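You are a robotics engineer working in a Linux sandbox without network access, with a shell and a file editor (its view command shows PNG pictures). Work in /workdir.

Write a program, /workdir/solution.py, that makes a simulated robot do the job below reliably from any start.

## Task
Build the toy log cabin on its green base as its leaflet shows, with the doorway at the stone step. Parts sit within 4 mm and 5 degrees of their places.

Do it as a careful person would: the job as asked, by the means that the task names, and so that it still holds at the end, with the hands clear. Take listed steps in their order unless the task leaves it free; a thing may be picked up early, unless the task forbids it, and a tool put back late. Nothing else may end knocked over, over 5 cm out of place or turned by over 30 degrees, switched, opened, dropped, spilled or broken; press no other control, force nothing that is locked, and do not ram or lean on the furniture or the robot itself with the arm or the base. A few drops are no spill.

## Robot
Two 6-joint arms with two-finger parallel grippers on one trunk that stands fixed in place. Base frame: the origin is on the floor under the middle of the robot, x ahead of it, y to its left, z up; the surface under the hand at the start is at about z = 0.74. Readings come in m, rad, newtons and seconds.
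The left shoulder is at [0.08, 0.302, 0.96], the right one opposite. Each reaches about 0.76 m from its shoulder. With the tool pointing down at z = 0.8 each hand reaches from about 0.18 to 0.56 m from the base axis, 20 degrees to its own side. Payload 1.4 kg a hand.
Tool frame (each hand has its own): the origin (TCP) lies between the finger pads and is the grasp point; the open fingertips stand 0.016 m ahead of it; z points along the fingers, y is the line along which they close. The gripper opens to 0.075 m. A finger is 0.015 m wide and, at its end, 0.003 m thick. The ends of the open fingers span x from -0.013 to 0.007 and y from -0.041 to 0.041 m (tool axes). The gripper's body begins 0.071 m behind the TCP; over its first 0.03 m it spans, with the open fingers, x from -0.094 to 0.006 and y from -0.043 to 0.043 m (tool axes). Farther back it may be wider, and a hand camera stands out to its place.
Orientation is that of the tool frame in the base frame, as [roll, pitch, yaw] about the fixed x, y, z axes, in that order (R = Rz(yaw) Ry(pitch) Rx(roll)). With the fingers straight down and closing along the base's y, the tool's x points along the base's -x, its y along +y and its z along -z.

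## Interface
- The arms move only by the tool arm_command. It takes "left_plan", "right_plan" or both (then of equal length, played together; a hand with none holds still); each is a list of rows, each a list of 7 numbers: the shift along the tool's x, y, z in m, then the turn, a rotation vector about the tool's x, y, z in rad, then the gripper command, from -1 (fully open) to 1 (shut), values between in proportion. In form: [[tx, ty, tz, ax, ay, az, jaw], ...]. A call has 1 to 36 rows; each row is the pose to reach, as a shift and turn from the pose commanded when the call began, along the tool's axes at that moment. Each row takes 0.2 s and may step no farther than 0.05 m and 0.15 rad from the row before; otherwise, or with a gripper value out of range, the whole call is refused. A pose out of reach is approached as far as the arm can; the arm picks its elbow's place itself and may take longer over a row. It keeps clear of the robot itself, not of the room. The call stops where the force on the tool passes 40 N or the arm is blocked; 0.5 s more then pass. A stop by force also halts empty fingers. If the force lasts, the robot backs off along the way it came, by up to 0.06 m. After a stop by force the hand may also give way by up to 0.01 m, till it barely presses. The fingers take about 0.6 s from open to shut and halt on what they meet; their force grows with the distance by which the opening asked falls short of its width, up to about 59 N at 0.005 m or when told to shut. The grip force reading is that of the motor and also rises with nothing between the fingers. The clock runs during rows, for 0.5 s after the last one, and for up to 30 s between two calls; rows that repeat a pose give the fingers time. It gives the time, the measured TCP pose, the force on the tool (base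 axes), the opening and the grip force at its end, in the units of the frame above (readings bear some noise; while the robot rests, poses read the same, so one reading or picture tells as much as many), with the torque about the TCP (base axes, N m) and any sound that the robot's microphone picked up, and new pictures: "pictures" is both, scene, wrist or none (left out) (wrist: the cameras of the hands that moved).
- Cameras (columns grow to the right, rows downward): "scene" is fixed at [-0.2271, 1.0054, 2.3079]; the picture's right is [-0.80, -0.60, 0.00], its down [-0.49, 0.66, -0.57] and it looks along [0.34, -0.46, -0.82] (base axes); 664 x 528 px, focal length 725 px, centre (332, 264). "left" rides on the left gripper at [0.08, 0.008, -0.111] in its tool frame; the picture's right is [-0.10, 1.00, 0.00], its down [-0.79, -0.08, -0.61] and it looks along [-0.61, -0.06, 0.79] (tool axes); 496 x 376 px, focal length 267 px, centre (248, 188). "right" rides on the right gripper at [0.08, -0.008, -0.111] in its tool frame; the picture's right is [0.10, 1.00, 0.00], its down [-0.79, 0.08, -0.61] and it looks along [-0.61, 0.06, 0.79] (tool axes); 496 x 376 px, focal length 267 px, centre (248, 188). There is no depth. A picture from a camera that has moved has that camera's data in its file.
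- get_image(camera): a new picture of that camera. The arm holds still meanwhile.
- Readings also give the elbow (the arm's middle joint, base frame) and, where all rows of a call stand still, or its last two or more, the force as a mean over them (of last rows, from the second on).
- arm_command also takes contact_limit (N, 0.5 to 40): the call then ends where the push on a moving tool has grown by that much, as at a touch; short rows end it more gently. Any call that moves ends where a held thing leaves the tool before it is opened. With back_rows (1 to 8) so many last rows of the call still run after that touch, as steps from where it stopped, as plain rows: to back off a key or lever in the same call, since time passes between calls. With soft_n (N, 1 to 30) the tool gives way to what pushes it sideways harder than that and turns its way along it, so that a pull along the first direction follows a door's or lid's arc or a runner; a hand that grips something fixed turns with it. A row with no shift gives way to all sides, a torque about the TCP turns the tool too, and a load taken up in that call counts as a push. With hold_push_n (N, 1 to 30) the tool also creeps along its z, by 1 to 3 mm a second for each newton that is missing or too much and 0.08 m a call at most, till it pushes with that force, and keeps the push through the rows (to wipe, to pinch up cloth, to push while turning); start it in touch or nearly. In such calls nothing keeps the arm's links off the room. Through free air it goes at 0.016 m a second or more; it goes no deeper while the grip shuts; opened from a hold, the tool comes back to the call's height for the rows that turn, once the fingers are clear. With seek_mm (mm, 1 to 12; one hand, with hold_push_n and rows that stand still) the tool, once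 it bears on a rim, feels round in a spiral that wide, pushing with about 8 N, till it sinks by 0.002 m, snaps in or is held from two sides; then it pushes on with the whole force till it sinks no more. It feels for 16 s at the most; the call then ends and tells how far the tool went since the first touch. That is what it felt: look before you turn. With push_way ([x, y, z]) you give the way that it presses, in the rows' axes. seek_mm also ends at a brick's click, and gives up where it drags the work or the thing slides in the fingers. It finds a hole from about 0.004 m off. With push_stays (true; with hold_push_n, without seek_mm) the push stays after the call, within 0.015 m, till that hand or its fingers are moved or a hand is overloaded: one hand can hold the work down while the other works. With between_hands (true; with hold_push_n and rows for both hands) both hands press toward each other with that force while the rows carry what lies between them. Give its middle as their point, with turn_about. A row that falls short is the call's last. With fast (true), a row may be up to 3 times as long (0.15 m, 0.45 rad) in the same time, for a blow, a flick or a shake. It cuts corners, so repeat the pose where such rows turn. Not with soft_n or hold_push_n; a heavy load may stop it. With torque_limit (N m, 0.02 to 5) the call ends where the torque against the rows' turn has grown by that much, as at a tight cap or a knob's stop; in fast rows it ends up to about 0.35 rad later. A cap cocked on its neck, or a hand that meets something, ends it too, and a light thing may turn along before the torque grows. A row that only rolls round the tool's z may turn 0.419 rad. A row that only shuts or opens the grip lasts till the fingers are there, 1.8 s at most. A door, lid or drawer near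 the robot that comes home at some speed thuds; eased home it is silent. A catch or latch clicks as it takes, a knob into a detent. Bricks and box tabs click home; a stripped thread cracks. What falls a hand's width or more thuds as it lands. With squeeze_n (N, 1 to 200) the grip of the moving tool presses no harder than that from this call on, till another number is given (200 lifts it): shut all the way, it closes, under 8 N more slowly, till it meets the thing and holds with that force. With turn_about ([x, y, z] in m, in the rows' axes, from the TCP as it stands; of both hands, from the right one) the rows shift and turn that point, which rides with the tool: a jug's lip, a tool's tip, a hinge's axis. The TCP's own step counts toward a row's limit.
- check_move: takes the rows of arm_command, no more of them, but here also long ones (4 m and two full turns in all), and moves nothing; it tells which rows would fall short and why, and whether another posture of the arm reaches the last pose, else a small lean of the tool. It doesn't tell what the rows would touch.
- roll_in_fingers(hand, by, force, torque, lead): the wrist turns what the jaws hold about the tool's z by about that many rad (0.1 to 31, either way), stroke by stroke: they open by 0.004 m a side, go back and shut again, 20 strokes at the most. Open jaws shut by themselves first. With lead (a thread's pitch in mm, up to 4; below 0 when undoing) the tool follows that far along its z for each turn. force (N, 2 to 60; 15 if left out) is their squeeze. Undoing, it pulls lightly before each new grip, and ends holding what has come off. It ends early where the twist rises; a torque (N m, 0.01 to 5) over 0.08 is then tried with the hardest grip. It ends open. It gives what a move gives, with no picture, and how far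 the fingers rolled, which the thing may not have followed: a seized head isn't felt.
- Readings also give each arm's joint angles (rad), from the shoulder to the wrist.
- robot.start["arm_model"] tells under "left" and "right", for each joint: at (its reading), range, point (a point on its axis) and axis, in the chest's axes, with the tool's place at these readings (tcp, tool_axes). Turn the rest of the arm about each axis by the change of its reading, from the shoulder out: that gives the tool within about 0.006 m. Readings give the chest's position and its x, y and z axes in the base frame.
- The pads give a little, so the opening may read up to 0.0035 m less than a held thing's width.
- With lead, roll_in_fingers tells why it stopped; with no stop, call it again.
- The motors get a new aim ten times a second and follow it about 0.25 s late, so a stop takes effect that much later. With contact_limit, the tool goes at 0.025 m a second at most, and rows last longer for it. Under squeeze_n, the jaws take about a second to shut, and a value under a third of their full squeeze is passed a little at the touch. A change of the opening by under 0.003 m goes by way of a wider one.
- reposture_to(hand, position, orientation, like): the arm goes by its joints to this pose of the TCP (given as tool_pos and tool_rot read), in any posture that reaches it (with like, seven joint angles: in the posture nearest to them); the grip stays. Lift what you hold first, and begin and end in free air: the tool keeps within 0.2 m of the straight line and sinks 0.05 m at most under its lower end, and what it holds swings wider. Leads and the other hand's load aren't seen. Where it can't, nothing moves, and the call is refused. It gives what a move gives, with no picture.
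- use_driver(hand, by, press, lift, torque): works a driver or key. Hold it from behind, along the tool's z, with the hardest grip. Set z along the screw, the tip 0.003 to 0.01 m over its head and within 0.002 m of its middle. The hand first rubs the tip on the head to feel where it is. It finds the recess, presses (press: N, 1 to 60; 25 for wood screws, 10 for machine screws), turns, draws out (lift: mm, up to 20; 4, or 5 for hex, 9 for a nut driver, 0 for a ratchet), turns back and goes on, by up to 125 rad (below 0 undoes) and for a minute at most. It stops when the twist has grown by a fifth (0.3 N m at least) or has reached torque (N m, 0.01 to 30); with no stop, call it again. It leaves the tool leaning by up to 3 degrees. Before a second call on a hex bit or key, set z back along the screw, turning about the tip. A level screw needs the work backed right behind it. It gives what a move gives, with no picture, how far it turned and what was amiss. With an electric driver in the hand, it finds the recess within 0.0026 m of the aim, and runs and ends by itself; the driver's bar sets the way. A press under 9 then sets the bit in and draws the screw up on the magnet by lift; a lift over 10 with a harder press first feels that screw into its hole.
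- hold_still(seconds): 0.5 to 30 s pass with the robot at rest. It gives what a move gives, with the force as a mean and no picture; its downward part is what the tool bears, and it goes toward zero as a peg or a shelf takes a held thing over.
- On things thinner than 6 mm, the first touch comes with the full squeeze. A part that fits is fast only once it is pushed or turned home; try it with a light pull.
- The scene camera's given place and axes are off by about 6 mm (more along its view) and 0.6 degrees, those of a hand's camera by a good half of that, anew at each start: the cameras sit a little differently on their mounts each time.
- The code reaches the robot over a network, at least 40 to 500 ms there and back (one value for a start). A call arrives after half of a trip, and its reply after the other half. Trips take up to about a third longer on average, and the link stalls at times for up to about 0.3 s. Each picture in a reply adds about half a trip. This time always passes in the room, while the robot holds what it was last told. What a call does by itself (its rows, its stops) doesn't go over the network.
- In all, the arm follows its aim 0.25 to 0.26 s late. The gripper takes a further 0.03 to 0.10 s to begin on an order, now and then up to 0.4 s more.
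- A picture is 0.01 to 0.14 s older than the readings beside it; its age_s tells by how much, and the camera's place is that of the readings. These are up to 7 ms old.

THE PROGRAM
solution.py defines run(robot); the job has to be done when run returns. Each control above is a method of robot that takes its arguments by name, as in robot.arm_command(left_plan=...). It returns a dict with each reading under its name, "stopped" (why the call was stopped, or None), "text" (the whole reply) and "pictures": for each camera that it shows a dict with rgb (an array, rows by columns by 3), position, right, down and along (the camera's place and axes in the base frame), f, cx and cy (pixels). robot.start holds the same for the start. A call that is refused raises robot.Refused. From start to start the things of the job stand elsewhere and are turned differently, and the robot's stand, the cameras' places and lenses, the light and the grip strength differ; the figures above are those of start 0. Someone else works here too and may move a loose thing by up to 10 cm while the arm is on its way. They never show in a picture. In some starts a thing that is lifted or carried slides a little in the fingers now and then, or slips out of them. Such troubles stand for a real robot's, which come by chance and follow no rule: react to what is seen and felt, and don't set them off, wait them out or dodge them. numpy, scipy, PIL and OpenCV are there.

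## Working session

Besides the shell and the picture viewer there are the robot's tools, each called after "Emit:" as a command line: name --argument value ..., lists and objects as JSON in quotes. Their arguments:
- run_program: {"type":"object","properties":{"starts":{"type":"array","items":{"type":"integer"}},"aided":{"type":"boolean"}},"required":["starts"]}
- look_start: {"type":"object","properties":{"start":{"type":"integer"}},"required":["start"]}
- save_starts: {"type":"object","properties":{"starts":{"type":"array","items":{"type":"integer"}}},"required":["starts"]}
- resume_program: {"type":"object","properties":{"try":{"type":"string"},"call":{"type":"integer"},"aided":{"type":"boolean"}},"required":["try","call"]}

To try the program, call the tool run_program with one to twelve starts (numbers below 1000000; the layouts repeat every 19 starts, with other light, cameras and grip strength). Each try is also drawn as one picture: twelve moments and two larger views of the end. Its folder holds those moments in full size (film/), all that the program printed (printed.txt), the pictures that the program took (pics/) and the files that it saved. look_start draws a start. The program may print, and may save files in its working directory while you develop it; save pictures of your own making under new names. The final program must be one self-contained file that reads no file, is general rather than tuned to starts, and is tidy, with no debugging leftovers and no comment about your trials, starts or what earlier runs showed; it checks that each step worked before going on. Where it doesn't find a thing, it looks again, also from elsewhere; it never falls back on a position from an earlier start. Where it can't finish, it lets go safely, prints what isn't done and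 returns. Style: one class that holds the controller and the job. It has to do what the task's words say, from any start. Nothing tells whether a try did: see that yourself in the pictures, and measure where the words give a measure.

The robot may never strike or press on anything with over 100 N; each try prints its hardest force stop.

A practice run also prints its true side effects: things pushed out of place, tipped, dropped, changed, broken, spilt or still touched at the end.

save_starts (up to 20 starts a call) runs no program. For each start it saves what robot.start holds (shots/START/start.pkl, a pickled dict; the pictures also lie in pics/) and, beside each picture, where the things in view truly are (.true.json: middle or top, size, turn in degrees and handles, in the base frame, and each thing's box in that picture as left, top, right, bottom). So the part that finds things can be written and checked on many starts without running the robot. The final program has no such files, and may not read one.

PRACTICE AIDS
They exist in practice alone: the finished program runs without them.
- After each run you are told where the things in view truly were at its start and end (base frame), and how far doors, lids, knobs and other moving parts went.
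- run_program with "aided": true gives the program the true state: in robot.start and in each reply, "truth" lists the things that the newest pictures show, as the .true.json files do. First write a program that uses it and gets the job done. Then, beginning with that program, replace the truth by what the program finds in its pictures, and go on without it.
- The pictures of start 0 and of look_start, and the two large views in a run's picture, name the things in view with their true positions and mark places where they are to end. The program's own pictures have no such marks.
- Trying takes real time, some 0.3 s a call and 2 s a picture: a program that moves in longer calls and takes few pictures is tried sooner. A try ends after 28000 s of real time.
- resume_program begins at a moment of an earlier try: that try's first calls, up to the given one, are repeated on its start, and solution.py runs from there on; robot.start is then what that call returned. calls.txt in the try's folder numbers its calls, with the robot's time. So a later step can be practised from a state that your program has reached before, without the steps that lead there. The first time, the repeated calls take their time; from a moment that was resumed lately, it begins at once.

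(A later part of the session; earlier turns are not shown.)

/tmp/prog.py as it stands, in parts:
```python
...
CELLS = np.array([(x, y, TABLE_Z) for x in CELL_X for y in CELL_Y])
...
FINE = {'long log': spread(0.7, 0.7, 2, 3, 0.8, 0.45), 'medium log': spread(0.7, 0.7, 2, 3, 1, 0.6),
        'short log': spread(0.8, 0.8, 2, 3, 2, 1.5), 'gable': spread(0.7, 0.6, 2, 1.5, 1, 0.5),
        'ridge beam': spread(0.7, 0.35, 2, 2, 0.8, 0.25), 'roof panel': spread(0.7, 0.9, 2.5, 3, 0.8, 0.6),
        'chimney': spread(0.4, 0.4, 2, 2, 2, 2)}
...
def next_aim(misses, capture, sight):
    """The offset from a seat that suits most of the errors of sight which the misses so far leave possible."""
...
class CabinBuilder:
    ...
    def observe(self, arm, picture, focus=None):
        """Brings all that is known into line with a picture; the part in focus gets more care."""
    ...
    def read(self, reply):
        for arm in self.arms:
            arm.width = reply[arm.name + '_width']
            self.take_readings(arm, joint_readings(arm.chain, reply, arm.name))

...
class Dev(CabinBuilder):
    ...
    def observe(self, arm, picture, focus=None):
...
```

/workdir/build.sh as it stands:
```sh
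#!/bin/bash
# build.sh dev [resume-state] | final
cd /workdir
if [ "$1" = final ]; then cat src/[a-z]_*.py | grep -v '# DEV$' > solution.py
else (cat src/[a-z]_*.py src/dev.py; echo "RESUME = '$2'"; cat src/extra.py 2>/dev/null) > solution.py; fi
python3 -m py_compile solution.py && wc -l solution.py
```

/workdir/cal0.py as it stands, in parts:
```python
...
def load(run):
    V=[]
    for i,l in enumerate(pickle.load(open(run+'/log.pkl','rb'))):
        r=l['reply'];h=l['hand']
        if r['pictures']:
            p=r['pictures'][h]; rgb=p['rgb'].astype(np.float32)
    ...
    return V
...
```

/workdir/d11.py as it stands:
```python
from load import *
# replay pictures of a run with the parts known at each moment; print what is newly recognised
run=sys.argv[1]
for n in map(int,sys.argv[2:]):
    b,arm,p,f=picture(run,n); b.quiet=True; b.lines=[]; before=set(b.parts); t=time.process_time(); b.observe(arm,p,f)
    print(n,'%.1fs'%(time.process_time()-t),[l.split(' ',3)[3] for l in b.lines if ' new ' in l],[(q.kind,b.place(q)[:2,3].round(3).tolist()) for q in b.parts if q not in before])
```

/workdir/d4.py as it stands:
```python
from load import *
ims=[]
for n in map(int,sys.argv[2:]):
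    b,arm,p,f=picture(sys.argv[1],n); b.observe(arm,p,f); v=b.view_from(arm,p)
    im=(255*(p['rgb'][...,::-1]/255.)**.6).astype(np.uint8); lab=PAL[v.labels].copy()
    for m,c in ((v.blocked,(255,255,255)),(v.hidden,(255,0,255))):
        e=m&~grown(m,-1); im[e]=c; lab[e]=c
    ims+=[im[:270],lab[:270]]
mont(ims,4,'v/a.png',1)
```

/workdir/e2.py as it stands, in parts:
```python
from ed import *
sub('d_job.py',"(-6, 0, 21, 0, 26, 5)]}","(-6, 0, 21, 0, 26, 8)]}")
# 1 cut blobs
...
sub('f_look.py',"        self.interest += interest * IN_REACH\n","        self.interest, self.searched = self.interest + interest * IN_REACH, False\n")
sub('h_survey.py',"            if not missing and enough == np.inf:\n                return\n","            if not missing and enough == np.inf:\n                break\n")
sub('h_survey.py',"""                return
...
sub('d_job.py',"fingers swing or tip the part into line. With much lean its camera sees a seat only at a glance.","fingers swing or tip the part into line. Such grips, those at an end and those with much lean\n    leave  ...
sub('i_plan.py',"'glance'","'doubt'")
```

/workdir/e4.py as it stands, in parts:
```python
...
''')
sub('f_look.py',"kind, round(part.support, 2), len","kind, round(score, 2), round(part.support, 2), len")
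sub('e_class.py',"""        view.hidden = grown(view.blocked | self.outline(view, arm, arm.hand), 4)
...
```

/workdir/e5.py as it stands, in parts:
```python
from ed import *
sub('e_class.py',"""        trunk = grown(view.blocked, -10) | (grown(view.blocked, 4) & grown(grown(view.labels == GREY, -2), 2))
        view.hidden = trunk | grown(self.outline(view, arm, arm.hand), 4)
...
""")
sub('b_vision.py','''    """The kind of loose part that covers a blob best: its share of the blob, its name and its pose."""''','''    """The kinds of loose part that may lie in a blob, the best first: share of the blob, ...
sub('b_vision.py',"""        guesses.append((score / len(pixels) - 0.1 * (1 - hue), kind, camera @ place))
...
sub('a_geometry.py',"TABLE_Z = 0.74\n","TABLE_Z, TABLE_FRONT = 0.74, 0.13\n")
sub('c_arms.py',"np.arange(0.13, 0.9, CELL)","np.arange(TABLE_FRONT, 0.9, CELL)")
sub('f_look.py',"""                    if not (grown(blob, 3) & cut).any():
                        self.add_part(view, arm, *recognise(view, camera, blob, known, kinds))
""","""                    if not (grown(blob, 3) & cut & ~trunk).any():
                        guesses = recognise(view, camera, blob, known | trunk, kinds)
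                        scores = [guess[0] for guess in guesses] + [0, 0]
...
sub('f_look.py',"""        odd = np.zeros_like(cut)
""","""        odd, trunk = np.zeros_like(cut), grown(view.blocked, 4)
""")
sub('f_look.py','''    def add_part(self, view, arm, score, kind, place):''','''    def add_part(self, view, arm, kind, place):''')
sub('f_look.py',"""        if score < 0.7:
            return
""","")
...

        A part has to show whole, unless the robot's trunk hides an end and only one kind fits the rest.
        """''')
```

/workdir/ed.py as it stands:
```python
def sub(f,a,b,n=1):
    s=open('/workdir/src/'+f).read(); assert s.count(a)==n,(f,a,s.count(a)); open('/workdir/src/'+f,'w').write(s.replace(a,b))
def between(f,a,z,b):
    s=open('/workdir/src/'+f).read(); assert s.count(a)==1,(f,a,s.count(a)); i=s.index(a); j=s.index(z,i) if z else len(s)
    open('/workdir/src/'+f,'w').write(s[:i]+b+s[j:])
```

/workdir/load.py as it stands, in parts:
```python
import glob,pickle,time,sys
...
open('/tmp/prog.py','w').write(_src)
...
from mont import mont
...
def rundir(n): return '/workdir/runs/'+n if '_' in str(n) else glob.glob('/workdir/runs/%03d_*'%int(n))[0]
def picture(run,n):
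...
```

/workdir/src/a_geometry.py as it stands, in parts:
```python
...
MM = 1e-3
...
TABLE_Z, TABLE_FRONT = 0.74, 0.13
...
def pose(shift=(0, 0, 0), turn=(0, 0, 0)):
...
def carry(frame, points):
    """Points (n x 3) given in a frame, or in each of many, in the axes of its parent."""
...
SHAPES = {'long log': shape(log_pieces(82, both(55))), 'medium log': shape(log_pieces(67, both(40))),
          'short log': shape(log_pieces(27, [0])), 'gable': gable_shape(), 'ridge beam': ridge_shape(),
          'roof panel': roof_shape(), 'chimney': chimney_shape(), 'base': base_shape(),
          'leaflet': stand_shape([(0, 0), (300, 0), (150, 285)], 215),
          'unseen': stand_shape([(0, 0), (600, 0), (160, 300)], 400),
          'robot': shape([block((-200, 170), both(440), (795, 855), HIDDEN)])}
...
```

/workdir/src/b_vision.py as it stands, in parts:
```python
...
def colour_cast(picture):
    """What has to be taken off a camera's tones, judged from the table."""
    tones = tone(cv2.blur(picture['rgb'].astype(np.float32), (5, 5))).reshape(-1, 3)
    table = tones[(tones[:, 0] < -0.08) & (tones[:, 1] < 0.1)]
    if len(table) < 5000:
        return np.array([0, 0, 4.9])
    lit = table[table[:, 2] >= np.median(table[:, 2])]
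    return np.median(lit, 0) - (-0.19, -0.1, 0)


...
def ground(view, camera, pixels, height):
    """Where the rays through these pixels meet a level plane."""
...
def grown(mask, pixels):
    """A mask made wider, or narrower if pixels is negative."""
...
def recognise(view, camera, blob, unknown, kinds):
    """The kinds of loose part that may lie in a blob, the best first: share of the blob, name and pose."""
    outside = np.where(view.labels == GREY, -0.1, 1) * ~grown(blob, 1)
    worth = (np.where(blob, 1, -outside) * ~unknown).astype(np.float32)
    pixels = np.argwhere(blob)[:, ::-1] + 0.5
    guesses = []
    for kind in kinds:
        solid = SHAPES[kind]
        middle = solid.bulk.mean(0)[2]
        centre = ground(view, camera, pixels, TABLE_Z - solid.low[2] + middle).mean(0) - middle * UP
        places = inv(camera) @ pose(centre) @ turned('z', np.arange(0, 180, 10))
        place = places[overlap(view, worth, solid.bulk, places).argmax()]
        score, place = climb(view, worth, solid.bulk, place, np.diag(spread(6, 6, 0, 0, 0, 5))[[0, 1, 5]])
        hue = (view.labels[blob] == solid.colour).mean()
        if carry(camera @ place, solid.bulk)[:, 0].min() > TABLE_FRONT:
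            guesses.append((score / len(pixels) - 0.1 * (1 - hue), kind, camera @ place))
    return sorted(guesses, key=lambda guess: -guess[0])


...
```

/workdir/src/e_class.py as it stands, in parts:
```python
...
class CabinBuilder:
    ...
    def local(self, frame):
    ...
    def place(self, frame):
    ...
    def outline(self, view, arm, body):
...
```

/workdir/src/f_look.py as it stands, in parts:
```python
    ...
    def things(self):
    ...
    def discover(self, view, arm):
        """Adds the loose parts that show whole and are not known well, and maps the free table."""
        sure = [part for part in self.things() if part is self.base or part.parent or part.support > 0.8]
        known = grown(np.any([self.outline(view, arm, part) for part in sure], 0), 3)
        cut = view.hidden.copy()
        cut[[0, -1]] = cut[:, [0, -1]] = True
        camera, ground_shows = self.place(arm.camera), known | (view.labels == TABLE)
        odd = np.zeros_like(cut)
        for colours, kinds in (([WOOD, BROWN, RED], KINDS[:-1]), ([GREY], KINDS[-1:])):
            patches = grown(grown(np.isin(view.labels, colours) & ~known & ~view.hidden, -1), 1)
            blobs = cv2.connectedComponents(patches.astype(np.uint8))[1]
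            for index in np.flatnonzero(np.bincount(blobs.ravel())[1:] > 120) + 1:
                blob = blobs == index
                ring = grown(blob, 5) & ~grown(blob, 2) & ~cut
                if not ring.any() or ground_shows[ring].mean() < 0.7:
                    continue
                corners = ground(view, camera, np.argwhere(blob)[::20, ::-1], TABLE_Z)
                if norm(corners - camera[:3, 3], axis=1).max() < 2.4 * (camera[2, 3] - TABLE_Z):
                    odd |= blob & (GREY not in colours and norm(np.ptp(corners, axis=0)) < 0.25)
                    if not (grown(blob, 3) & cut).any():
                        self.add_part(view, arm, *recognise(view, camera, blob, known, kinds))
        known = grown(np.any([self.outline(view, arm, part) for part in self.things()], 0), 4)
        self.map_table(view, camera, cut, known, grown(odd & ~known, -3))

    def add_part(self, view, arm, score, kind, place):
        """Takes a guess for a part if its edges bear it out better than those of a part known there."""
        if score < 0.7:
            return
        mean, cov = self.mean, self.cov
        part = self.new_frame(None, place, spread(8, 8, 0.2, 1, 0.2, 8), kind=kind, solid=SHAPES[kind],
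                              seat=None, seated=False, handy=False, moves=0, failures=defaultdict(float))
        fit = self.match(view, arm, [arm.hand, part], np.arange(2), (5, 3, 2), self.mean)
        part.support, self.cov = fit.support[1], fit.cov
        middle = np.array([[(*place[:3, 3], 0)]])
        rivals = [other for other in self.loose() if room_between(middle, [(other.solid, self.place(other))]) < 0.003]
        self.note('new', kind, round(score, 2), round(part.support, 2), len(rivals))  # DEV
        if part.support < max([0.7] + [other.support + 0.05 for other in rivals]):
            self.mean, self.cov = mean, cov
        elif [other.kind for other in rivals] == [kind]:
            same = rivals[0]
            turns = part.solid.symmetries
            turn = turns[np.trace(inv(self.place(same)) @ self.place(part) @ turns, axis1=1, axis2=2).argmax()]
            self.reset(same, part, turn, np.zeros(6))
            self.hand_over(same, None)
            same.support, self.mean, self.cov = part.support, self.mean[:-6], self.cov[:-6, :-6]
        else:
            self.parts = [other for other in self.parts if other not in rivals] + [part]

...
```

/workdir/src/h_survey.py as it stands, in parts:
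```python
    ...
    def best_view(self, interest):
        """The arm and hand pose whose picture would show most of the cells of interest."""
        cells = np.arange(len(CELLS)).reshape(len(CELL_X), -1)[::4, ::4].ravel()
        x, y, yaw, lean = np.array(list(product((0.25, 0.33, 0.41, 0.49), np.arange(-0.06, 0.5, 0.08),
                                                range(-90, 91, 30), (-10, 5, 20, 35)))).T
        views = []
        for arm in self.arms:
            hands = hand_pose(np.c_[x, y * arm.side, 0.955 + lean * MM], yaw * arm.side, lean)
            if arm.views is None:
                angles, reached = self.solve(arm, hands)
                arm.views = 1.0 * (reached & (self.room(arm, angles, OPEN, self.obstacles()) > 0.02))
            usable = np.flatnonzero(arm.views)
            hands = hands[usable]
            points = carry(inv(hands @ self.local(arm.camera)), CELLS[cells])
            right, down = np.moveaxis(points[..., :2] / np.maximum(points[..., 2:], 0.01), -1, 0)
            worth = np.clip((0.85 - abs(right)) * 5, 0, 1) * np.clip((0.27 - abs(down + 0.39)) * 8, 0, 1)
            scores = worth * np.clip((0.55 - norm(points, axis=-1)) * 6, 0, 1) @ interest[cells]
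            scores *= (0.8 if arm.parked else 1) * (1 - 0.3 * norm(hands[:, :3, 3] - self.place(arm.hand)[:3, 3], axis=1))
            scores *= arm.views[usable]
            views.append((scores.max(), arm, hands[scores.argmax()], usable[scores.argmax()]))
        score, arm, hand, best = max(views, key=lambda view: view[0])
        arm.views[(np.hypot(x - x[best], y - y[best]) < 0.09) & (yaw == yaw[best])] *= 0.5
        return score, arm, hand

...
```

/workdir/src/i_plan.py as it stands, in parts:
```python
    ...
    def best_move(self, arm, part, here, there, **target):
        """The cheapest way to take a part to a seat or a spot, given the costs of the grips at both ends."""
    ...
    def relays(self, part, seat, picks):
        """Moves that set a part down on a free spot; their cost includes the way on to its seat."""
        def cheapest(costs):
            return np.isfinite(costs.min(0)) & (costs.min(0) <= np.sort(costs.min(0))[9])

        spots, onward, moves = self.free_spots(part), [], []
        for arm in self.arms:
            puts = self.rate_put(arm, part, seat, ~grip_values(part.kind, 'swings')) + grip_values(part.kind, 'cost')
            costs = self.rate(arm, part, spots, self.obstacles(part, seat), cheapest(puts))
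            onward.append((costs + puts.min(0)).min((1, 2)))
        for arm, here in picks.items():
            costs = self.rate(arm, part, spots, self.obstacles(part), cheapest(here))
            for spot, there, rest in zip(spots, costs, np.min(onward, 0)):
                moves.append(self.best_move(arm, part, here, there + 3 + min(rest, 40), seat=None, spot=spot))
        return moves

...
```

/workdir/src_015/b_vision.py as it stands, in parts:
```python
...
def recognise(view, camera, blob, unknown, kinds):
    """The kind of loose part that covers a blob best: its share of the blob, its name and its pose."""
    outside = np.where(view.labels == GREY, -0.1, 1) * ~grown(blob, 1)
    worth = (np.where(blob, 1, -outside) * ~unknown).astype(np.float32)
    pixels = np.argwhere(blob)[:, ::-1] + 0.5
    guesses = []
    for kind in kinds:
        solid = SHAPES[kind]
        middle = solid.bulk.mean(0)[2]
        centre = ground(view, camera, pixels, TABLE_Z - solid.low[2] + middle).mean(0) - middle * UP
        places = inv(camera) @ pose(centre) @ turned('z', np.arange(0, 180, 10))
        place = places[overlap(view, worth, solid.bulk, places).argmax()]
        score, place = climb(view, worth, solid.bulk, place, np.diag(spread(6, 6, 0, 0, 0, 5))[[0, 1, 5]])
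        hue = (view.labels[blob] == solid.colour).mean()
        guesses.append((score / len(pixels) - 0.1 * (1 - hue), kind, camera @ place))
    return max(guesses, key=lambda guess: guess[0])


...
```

```bash
cd /workdir && python3 - <<'E'
s=open('e5.py').read(); i=s.index("sub('c_arms.py'"); open('e5b.py','w').write("from ed import *\n"+s[i:].replace("sub('c_arms.py'","sub('d_job.py'",1))
E
python3 e5b.py; python3 d11.py 015_start27 $(seq 7 30)
```

```text
7 1.2s ['medium log 1.0 0', 'roof panel 0.92 0'] [('medium log', [0.21, -0.181]), ('roof panel', [0.514, -0.05])]
8 1.6s ['roof panel 0.96 0', 'medium log 0.85 0', 'gable 0.97 0'] [('roof panel', [0.467, -0.213]), ('medium log', [0.208, -0.255]), ('gable', [0.391, -0.429])]
9 2.1s ['medium log 0.97 0', 'medium log 1.0 0', 'medium log 0.98 0', 'gable 0.99 0'] [('medium log', [0.208, -0.253]), ('medium log', [0.211, -0.183]), ('medium log', [0.257, -0.321]), ('gable', [0.297, -0.535])]
10 2.3s ['medium log 0.98 0', 'medium log 0.99 0', 'gable 0.99 1'] [('medium log', [0.208, -0.253]), ('medium log', [0.211, -0.183])]
11 2.9s ['long log 0.94 0', 'long log 0.84 1', 'long log 0.98 0', 'short log 0.99 0', 'short log 1.0 0', 'short log 0.99 0', 'chimney 0.97 0'] [('long log', [0.246, 0.2]), ('long log', [0.43, 0.208]), ('short log', [0.249, 0.326]), ('short log', [0.191, 0.397]), ('short log', [0.27, 0.427]), ('chimney', [0.483, 0.374])]
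12 1.7s ['medium log 0.97 0'] [('medium log', [0.208, -0.253])]
13 2.7s ['medium log 0.96 0', 'medium log 0.98 0'] [('medium log', [0.209, -0.253]), ('medium log', [0.211, -0.182])]
14 2.0s ['medium log 0.96 0', 'medium log 0.99 0'] [('medium log', [0.208, -0.253]), ('medium log', [0.211, -0.182])]
15 2.3s ['medium log 0.95 0', 'medium log 0.99 0'] [('medium log', [0.208, -0.252]), ('medium log', [0.211, -0.182])]
16 1.7s ['medium log 0.98 0'] [('medium log', [0.208, -0.253])]
17 1.9s ['medium log 0.68 0', 'medium log 0.95 0'] [('medium log', [0.211, -0.182])]
18 2.2s ['medium log 0.99 0', 'medium log 0.98 0'] [('medium log', [0.211, -0.182]), ('medium log', [0.208, -0.252])]
19 1.9s ['medium log 0.87 0', 'medium log 0.88 0'] [('medium log', [0.211, -0.182]), ('medium log', [0.208, -0.252])]
20 1.6s ['medium log 0.98 0'] [('medium log', [0.211, -0.181])]
21 2.5s ['medium log 0.98 0', 'long log 0.77 1'] [('medium log', [0.21, -0.181])]
22 1.4s ['short log 0.97 0'] [('short log', [0.333, 0.334])]
23 2.1s ['medium log 0.96 0', 'medium log 0.98 0'] [('medium log', [0.21, -0.181]), ('medium log', [0.207, -0.252])]
24 3.6s ['medium log 0.99 0', 'medium log 0.97 0'] [('medium log', [0.21, -0.182]), ('medium log', [0.208, -0.252])]
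25 2.2s ['medium log 0.89 0', 'medium log 0.96 0'] [('medium log', [0.21, -0.182]), ('medium log', [0.207, -0.252])]
26 1.3s ['long log 0.91 0'] [('long log', [0.182, 0.199])]
27 1.2s ['ridge beam 0.96 0'] [('ridge beam', [0.546, 0.173])]
28 1.2s [] []
29 2.4s ['medium log 0.97 0', 'long log 0.68 1', 'long log 0.79 1'] [('medium log', [0.21, -0.181])]
30 1.0s ['chimney 0.88 0'] [('chimney', [0.479, 0.38])]
```

```bash
cd /workdir && python3 - <<'E'
from ed import *
sub('f_look.py',"recognise(view, camera, blob, known | trunk, kinds)","recognise(view, camera, blob, known | (trunk & ~ground_shows), kinds)")
E
python3 d11.py 015_start27 $(seq 7 60) | grep -E '\-0\.39|long log.*-0\.|0\.18[0-9], 0'
```

```text
21 2.1s ['medium log 0.98 0', 'long log 0.77 1'] [('medium log', [0.21, -0.181])]
26 1.3s ['long log 0.91 0'] [('long log', [0.182, 0.199])]
29 2.8s ['medium log 0.97 0', 'long log 0.68 1', 'long log 0.79 1'] [('medium log', [0.21, -0.181])]
45 1.8s ['medium log 0.77 0', 'long log 0.72 1'] [('medium log', [0.185, 0.186])]
46 1.4s ['medium log 0.8 0'] [('medium log', [0.185, 0.185])]
47 1.3s ['long log 0.98 0'] [('long log', [0.182, 0.199])]
```

```bash
cd /workdir && cat > d12.py <<'E'
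import load
from load import *
orig=load.recognise
def rec(view,camera,blob,unknown,kinds):
    load.TABLE_FRONT=0; g=orig(view,camera,blob,unknown,kinds); load.TABLE_FRONT=.13
    t=grown(view.blocked,4)
    if (grown(blob,3)&t).any(): print('   ',[(round(s,2),k,p[:2,3].round(3).tolist(),round(carry(p,SHAPES[k].bulk)[:,0].min(),3)) for s,k,p in g[:2]].__repr__().replace('np.float64','').replace('np.float32',''))
    return orig(view,camera,blob,unknown,kinds)
load.recognise=rec
for n in map(int,sys.argv[2:]):
    b,arm,p,f=picture(sys.argv[1],n); b.quiet=True; print(n,b.place(arm.camera)[:3,3].round(2).tolist()); b.observe(arm,p,f)
E
python3 d12.py 015_start27 9 10 24 25 45 46 47; python3 d4.py 015_start27 9 24 25 45 46 47 >/dev/null
```

```text
9 [0.19, -0.35, 1.07]
    [((0.97), 'long log', [0.217, -0.396], (0.135)), ((0.97), 'medium log', [0.232, -0.396], (0.165))]
    [((0.99), 'long log', [0.194, -0.248], (0.113)), ((0.99), 'medium log', [0.208, -0.252], (0.141))]
    [((0.99), 'medium log', [0.211, -0.183], (0.144)), ((0.99), 'long log', [0.196, -0.183], (0.114))]
    [((0.45), 'chimney', [0.195, -0.428], (0.181))]
10 [0.17, -0.39, 1.06]
    [((0.99), 'medium log', [0.208, -0.254], (0.141)), ((0.99), 'long log', [0.194, -0.249], (0.113))]
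    [((0.98), 'medium log', [0.211, -0.182], (0.144)), ((0.98), 'long log', [0.196, -0.182], (0.114))]
24 [0.18, -0.01, 1.06]
    [((0.99), 'medium log', [0.211, -0.182], (0.144)), ((0.99), 'long log', [0.195, -0.182], (0.113))]
    [((0.99), 'medium log', [0.208, -0.253], (0.141)), ((0.99), 'long log', [0.192, -0.248], (0.111))]
    [((0.98), 'medium log', [0.231, -0.397], (0.163)), ((0.98), 'long log', [0.216, -0.397], (0.133))]
25 [0.26, 0.05, 1.05]
    [((0.99), 'long log', [0.195, -0.182], (0.113)), ((0.99), 'medium log', [0.21, -0.182], (0.143))]
    [((0.98), 'long log', [0.192, -0.249], (0.111)), ((0.98), 'medium log', [0.206, -0.253], (0.139))]
    [((0.98), 'long log', [0.217, -0.399], (0.134)), ((0.98), 'medium log', [0.229, -0.4], (0.161))]
45 [0.17, 0.01, 1.06]
    [((0.98), 'medium log', [0.185, 0.187], (0.16)), ((0.87), 'long log', [0.186, 0.181], (0.158))]
46 [0.2, -0.04, 1.05]
    [((0.99), 'medium log', [0.184, 0.188], (0.159)), ((0.87), 'long log', [0.187, 0.177], (0.159))]
47 [0.25, -0.05, 1.05]
    [((0.99), 'long log', [0.18, 0.201], (0.151)), ((0.93), 'medium log', [0.183, 0.192], (0.156))]
```

View /workdir/v/a.png

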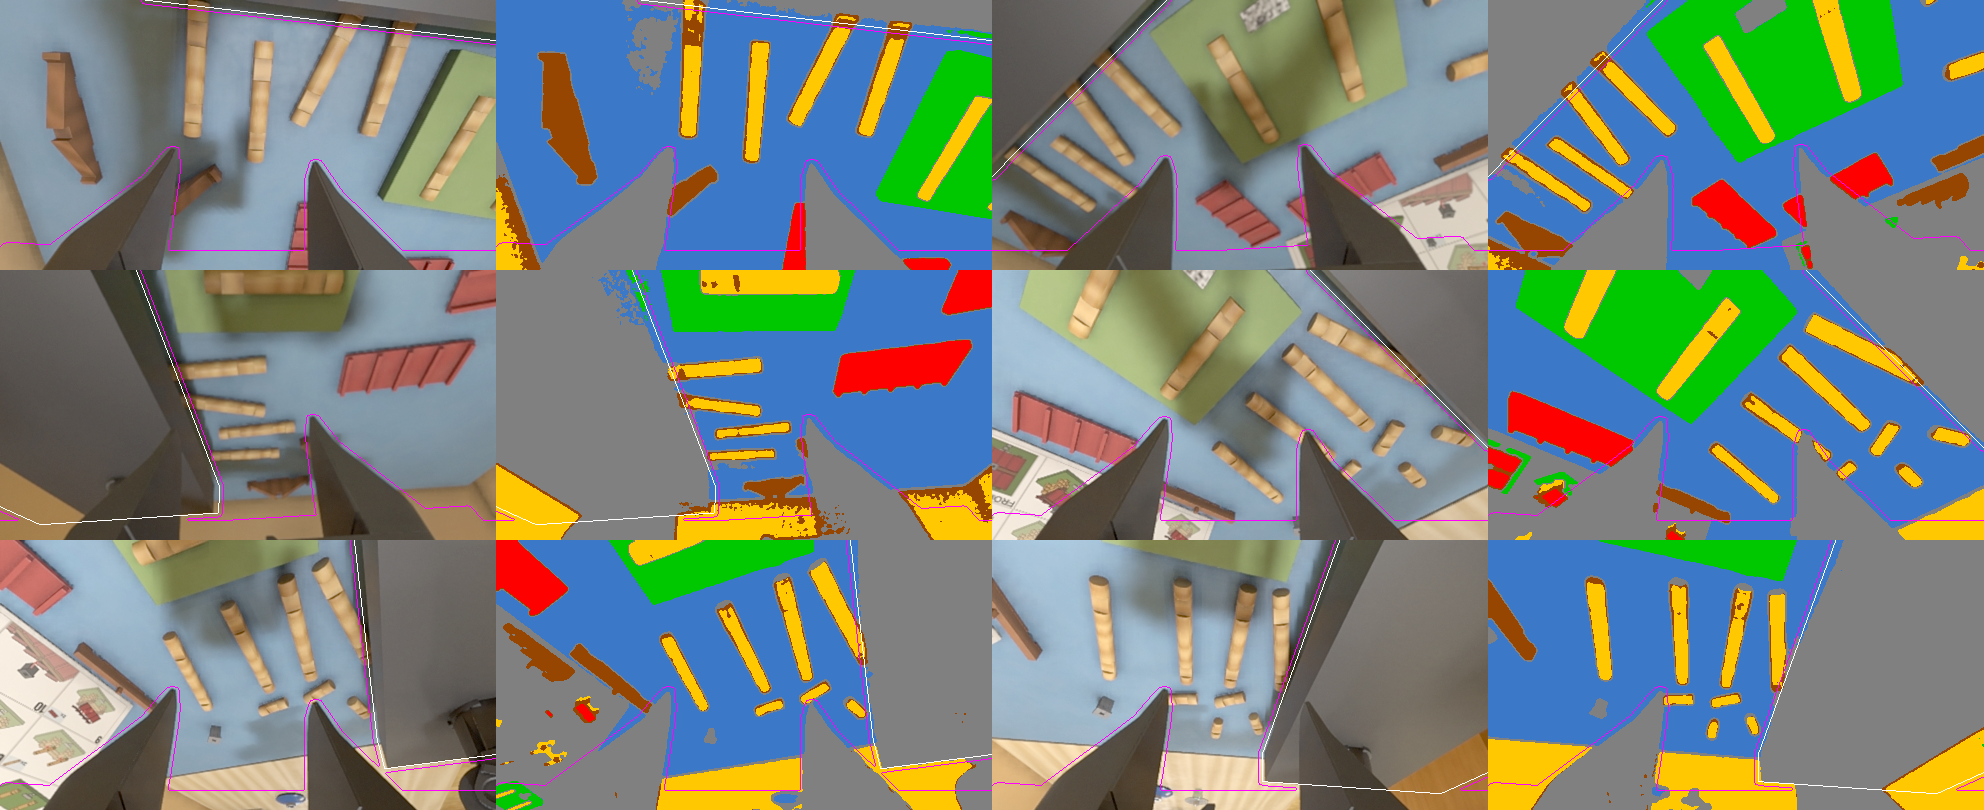

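```bash
cd /workdir && python3 - <<'E'
from ed import *
sub('b_vision.py','''    """The kinds of loose part that may lie in a blob, the best first: share of the blob, name and pose."""''','''    """The kind of loose part that covers a blob best: its share of the blob, its name and its pose."""''')
sub('b_vision.py',"""        if carry(camera @ place, solid.bulk)[:, 0].min() > TABLE_FRONT:
            guesses.append((score / len(pixels) - 0.1 * (1 - hue), kind, camera @ place))
    return sorted(guesses, key=lambda guess: -guess[0])
""","""        fits = carry(camera @ place, solid.bulk)[:, 0].min() > TABLE_FRONT
        guesses.append((fits * score / len(pixels) - 0.1 * (1 - hue), kind, camera @ place))
    return max(guesses, key=lambda guess: guess[0])
""")
between('f_look.py',"                    if not (grown(blob, 3) & cut & ~trunk).any():","        known = grown(np.any([self.outline(view, arm, part) for part in self.things()], 0), 4)","""                    cuts = ground(view, camera, np.argwhere(grown(blob, 3) & cut)[:, ::-1], TABLE_Z + 0.01)
                    if (cuts[:, 0] < TABLE_FRONT + 0.025).all():
                        self.add_part(view, arm, *recognise(view, camera, blob, known | cut, kinds))
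""")
sub('f_look.py',"        odd, trunk = np.zeros_like(cut), grown(view.blocked, 4)\n","        odd = np.zeros_like(cut)\n")
sub('f_look.py','''    def add_part(self, view, arm, kind, place):
        """Takes a guess for a part if its edges bear it out better than those of a part known there."""
''','''    def add_part(self, view, arm, score, kind, place):
        """Takes a guess for a part if its edges bear it out better than those of a part known there."""
        if score < 0.7:
            return
''')
sub('f_look.py',"kind, round(part.support, 2), len","kind, round(score, 2), round(part.support, 2), len")
sub('f_look.py',"A part has to show whole, unless the robot's trunk hides an end and only one kind fits the rest.","A part has to show whole, but for an end at the table's very front, under the robot's trunk.")
sub('h_survey.py',"""            points = carry(inv(hands @ self.local(arm.camera)), CELLS[cells])
""","""            cameras = hands @ self.local(arm.camera)
            points = carry(inv(cameras), CELLS[cells])
""")
sub('h_survey.py',"""            scores = worth * np.clip(""","""            worth *= (cameras[:, :1, 3] > 0.32) | (CELLS[cells, 0] > 0.24)
            scores = worth * np.clip(""")
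E
cat > d13.py <<'E'
from load import *
L=open(rundir('015_start27')+'/log.txt').read().split('\n'); ns=[]
for n in range(2,200):
    b,arm,p,f=picture('015_start27',n); c=b.place(arm.camera)[:3,3]
    if c[0]>.28 and not arm.held: ns.append(n)
print(ns)
b,arm,p,f=picture('015_start27',12)
for a in b.arms: a.views=None
for _ in range(6):
    s,arm,h=b.best_view(b.interest); print(round(s),arm.name,(h@b.local(arm.camera))[:3,3].round(2).tolist(),h[:3,2].round(2).tolist())
open('/tmp/ns','w').write(' '.join(map(str,ns[:40])))
E
python3 d13.py; python3 d11.py 015_start27 $(cat /tmp/ns) | grep -v '\[\] \[\]'
```

```text
[2, 8, 17, 27, 30, 38, 39, 56, 57, 58, 67, 68, 74, 78, 80, 81, 82, 83, 88, 89, 93, 99, 105, 115, 121, 124, 125, 128, 130, 132, 140, 156, 157, 162, 163, 171, 174, 175, 178, 180, 182, 195, 196, 198]
172 right [0.34, -0.35, 1.06] [0.0, 0.09, -1.0]
162 right [0.32, -0.09, 1.06] [0.0, -0.09, -1.0]
151 right [0.16, -0.35, 1.06] [0.09, 0.0, -1.0]
120 right [0.27, -0.27, 1.07] [-0.17, 0.0, -0.98]
119 right [0.17, -0.22, 1.06] [0.08, -0.04, -1.0]
119 left [0.36, 0.19, 1.07] [0.04, 0.08, -1.0]
8 1.9s ['medium log 0.98 0.81 0', 'roof panel 0.99 0.97 0', 'medium log 0.97 0.86 0', 'gable 0.91 0.97 0'] [('medium log', [0.212, -0.184]), ('roof panel', [0.467, -0.213]), ('medium log', [0.209, -0.255]), ('gable', [0.391, -0.429])]
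17 1.9s ['medium log 0.95 0.68 0', 'medium log 0.97 0.95 0'] [('medium log', [0.211, -0.182])]
27 1.6s ['ridge beam 0.97 0.96 0'] [('ridge beam', [0.546, 0.173])]
30 1.2s ['chimney 0.88 0.88 0'] [('chimney', [0.479, 0.38])]
38 1.5s ['medium log 0.98 0.89 0', 'medium log 0.98 0.9 0'] [('medium log', [0.21, -0.182]), ('medium log', [0.208, -0.253])]
39 1.5s ['medium log 0.95 0.72 0', 'medium log 0.97 0.94 0'] [('medium log', [0.208, -0.253]), ('medium log', [0.21, -0.182])]
56 1.6s ['medium log 0.97 0.78 0', 'medium log 0.97 0.93 0'] [('medium log', [0.205, -0.252]), ('medium log', [0.208, -0.182])]
57 1.5s ['medium log 0.97 0.75 0', 'medium log 0.97 0.9 0'] [('medium log', [0.207, -0.252]), ('medium log', [0.209, -0.181])]
58 1.5s ['medium log 0.98 0.85 0', 'medium log 0.97 0.78 0'] [('medium log', [0.209, -0.182]), ('medium log', [0.207, -0.252])]
67 1.2s ['medium log 0.98 0.81 0'] [('medium log', [0.207, -0.252])]
78 1.0s ['chimney 0.91 0.9 0'] [('chimney', [0.48, 0.378])]
81 1.2s ['medium log 0.97 0.96 0'] [('medium log', [0.206, -0.252])]
82 1.4s ['medium log 0.97 0.98 0'] [('medium log', [0.228, -0.395])]
88 2.0s ['medium log 0.97 0.73 0', 'medium log 0.97 0.95 0'] [('medium log', [0.206, -0.252]), ('medium log', [0.208, -0.181])]
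89 1.9s ['medium log 0.99 0.9 0', 'medium log 0.98 0.87 0'] [('medium log', [0.209, -0.181]), ('medium log', [0.207, -0.252])]
93 1.7s ['medium log 0.98 0.87 0', 'medium log 0.97 0.94 0'] [('medium log', [0.206, -0.252]), ('medium log', [0.209, -0.181])]
99 1.6s ['medium log 0.98 0.86 0', 'chimney 0.76 0.47 0'] [('medium log', [0.207, -0.252])]
121 2.3s ['medium log 0.98 0.89 0', 'medium log 0.97 0.97 0'] [('medium log', [0.206, -0.252]), ('medium log', [0.208, -0.181])]
124 2.2s ['medium log 0.98 0.82 0', 'medium log 0.98 0.89 0', 'chimney 0.85 0.56 0'] [('medium log', [0.208, -0.181]), ('medium log', [0.207, -0.252])]
125 2.2s ['medium log 0.96 0.58 0', 'medium log 0.98 0.94 0'] [('medium log', [0.209, -0.181])]
128 1.7s ['medium log 0.97 0.8 0', 'medium log 0.97 0.94 0'] [('medium log', [0.206, -0.252]), ('medium log', [0.209, -0.181])]
130 2.0s ['medium log 0.98 0.75 0', 'chimney 0.76 0.41 0', 'chimney 0.87 0.42 1'] [('medium log', [0.207, -0.252])]
140 2.3s ['medium log 0.97 0.91 0', 'medium log 0.97 0.97 0'] [('medium log', [0.206, -0.252]), ('medium log', [0.208, -0.181])]
156 1.9s ['medium log 0.99 0.9 0', 'medium log 0.97 0.82 0'] [('medium log', [0.209, -0.181]), ('medium log', [0.207, -0.252])]
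157 1.6s ['medium log 0.95 0.57 0', 'medium log 0.97 0.94 0'] [('medium log', [0.209, -0.181])]
162 1.7s ['medium log 0.97 0.93 0', 'medium log 0.97 0.94 0'] [('medium log', [0.206, -0.252]), ('medium log', [0.209, -0.181])]
163 1.9s ['medium log 0.98 0.76 0', 'chimney 0.89 0.5 1'] [('medium log', [0.207, -0.252])]
171 1.9s ['medium log 0.97 0.87 0', 'medium log 0.97 0.96 0'] [('medium log', [0.206, -0.252]), ('medium log', [0.208, -0.181])]
174 2.0s ['medium log 0.98 0.83 0', 'medium log 0.97 0.81 0'] [('medium log', [0.209, -0.181]), ('medium log', [0.207, -0.252])]
175 2.1s ['medium log 0.95 0.64 0', 'medium log 0.97 0.95 0'] [('medium log', [0.208, -0.181])]
178 1.9s ['medium log 0.98 0.92 0', 'medium log 0.97 0.95 0'] [('medium log', [0.206, -0.252]), ('medium log', [0.209, -0.181])]
180 2.2s ['medium log 0.98 0.86 0', 'chimney 0.73 0.48 0', 'chimney 0.84 0.49 0'] [('medium log', [0.207, -0.252])]
```

```bash
cd /workdir && python3 - <<'E'
from load import *
for kind,s in (('chimney',(.7,0)),('gable',(.3,.4)),('ridge beam',(.5,0)),('roof panel',(0,.6))):
    m=[np.zeros(2)]
    for i in range(8): m.append(next_aim(m,2.2*FINE[kind][:2],np.array(s)))
    print(kind,(np.array(m)/MM).round(2).tolist())
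E
timeout 550 python3 pl0.py 11 1 6 15 12 4 16 8
```

```text
chimney [[0.0, 0.0], [0.25, 0.0], [-1.0, 0.0], [1.25, 0.0], [-1.25, 0.0], [1.25, 0.0], [-0.5, 0.0], [-2.0, 0.0], [1.75, 0.0]]
gable [[0.0, 0.0], [0.0, 0.0], [-0.75, -0.75], [0.75, 1.0], [0.0, -1.25], [0.5, 1.25], [-1.75, 0.0], [1.75, 0.0], [-1.25, -1.75]]
ridge beam [[0.0, 0.0], [0.0, 0.0], [0.75, 0.0], [-1.25, 0.0], [1.25, 0.0], [-1.5, 0.0], [1.5, 0.0], [-1.25, 0.0], [0.25, -0.75]]
roof panel [[0.0, 0.0], [0.0, 0.0], [0.0, -1.25], [0.0, 1.5], [-1.0, -1.0], [1.25, 0.75], [-1.25, 1.5], [1.0, -1.5], [1.0, 1.75]]
layout 11 56s
   15 roof panel right 7.0 [0.513, -0.22] (0, 0, 90, 0, 0, 0) -> [0.47, -0.2]
   16 roof panel right 5.8 [0.665, -0.265] (-20, 0, 0, 30, 0, 0) -> [0.39, -0.36]
   17 chimney left 9.4 [0.744, 0.494] (0, 0, 0, 59, 0, 0) -> [0.39, 0.36]
layout 1 69s
   16 roof panel right 9.5 [0.785, -0.285] (-38, -26, 90, 55, 0, 0) -> [0.43, -0.4]
   17 chimney left 7.4 [0.76, 0.346] (0, 0, 0, 55, 0, 0) -> [0.31, -0.24]
layout 6 34s
   0 short log left 5.3 [0.398, 0.397] (-20, 0, 0, 30, 8, 0) 
   5 short log left 5.5 [0.463, 0.392] (-20, 0, 0, 30, 8, 0) 
   13 gable right 4.0 [0.459, -0.55] (-14, 0, 0, -10, 0, 0) -> [0.35, -0.0]
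   14 ridge beam right 17.1 [0.722, -0.044] (-74, 0, 0, 45, -16, 0) -> [0.51, 0.16]
   15 roof panel right 5.8 [0.562, -0.292] (0, 0, 90, 55, 0, 0) 
layout 15 61s
   5 short log left 5.1 [0.494, 0.313] (-20, 0, 0, 30, -8, 0) 
   13 gable right 5.7 [0.572, -0.584] (-32, 0, 0, 45, 0, 0) -> [0.47, -0.36]
   14 ridge beam left 7.5 [0.685, 0.406] (0, 0, 90, 45, 0, 0) -> [0.39, 0.12]
   16 roof panel right 8.7 [0.758, -0.357] (-55, 0, 0, 50, 0, 0) -> [0.51, -0.28]
   17 chimney left 6.1 [0.708, 0.296] (0, 0, 0, 45, 0, 0) 
layout 12 35s
   13 gable right 4.6 [0.425, -0.496] (-14, 0, 0, -30, 0, 0) -> [0.39, -0.16]
   14 ridge beam left 11.0 [0.724, 0.452] (0, 0, 90, 50, 0, 15) -> [0.47, 0.36]
   16 roof panel right 6.0 [0.634, -0.286] (38, 0, 90, -10, 0, 0) 
layout 4 61s
   6 short log left 5.6 [0.642, 0.341] (20, 0, 0, 30, 16, 0) 
   13 gable right 7.8 [0.447, -0.575] (-32, 0, 0, 55, 0, 0) -> [0.39, 0.08]
   14 ridge beam left 5.8 [0.628, 0.169] (0, 0, 90, 30, 0, 0) -> [0.39, 0.08]
   16 roof panel right 6.6 [0.699, -0.385] (-20, 0, 0, 40, 0, 0) -> [0.35, -0.28]
layout 16 26s
   15 roof panel right 4.6 [0.537, -0.257] (0, 0, 90, 40, 0, 0) -> [0.39, 0.2]
   16 roof panel right 6.5 [0.688, -0.356] (-20, 0, 0, 30, 0, 0) -> [0.55, -0.36]
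layout 8 33s
   1 long log right 13.6 [0.18, 0.199] (-70, 0, 0, 30, 24, 0) -> [0.51, -0.32]
   7 short log left 11.1 [0.185, 0.395] (20, 0, 0, -20, -24, 0) -> [0.35, 0.32]
```

```bash
cd /workdir && python3 - <<'E'
from ed import *
sub('i_plan.py',"""                moves.append(self.best_move(arm, part, here, there + 3 + min(rest, 40), seat=None, spot=spot))
""","""                detour = 3 + 2 * norm((spot - self.place(part))[:2, 3]) + min(rest, 40)
                moves.append(self.best_move(arm, part, here, there + detour, seat=None, spot=spot))
""")
E
./build.sh dev && rm -rf src_017 && cp -r src src_017
```

```text
1980 solution.py
```

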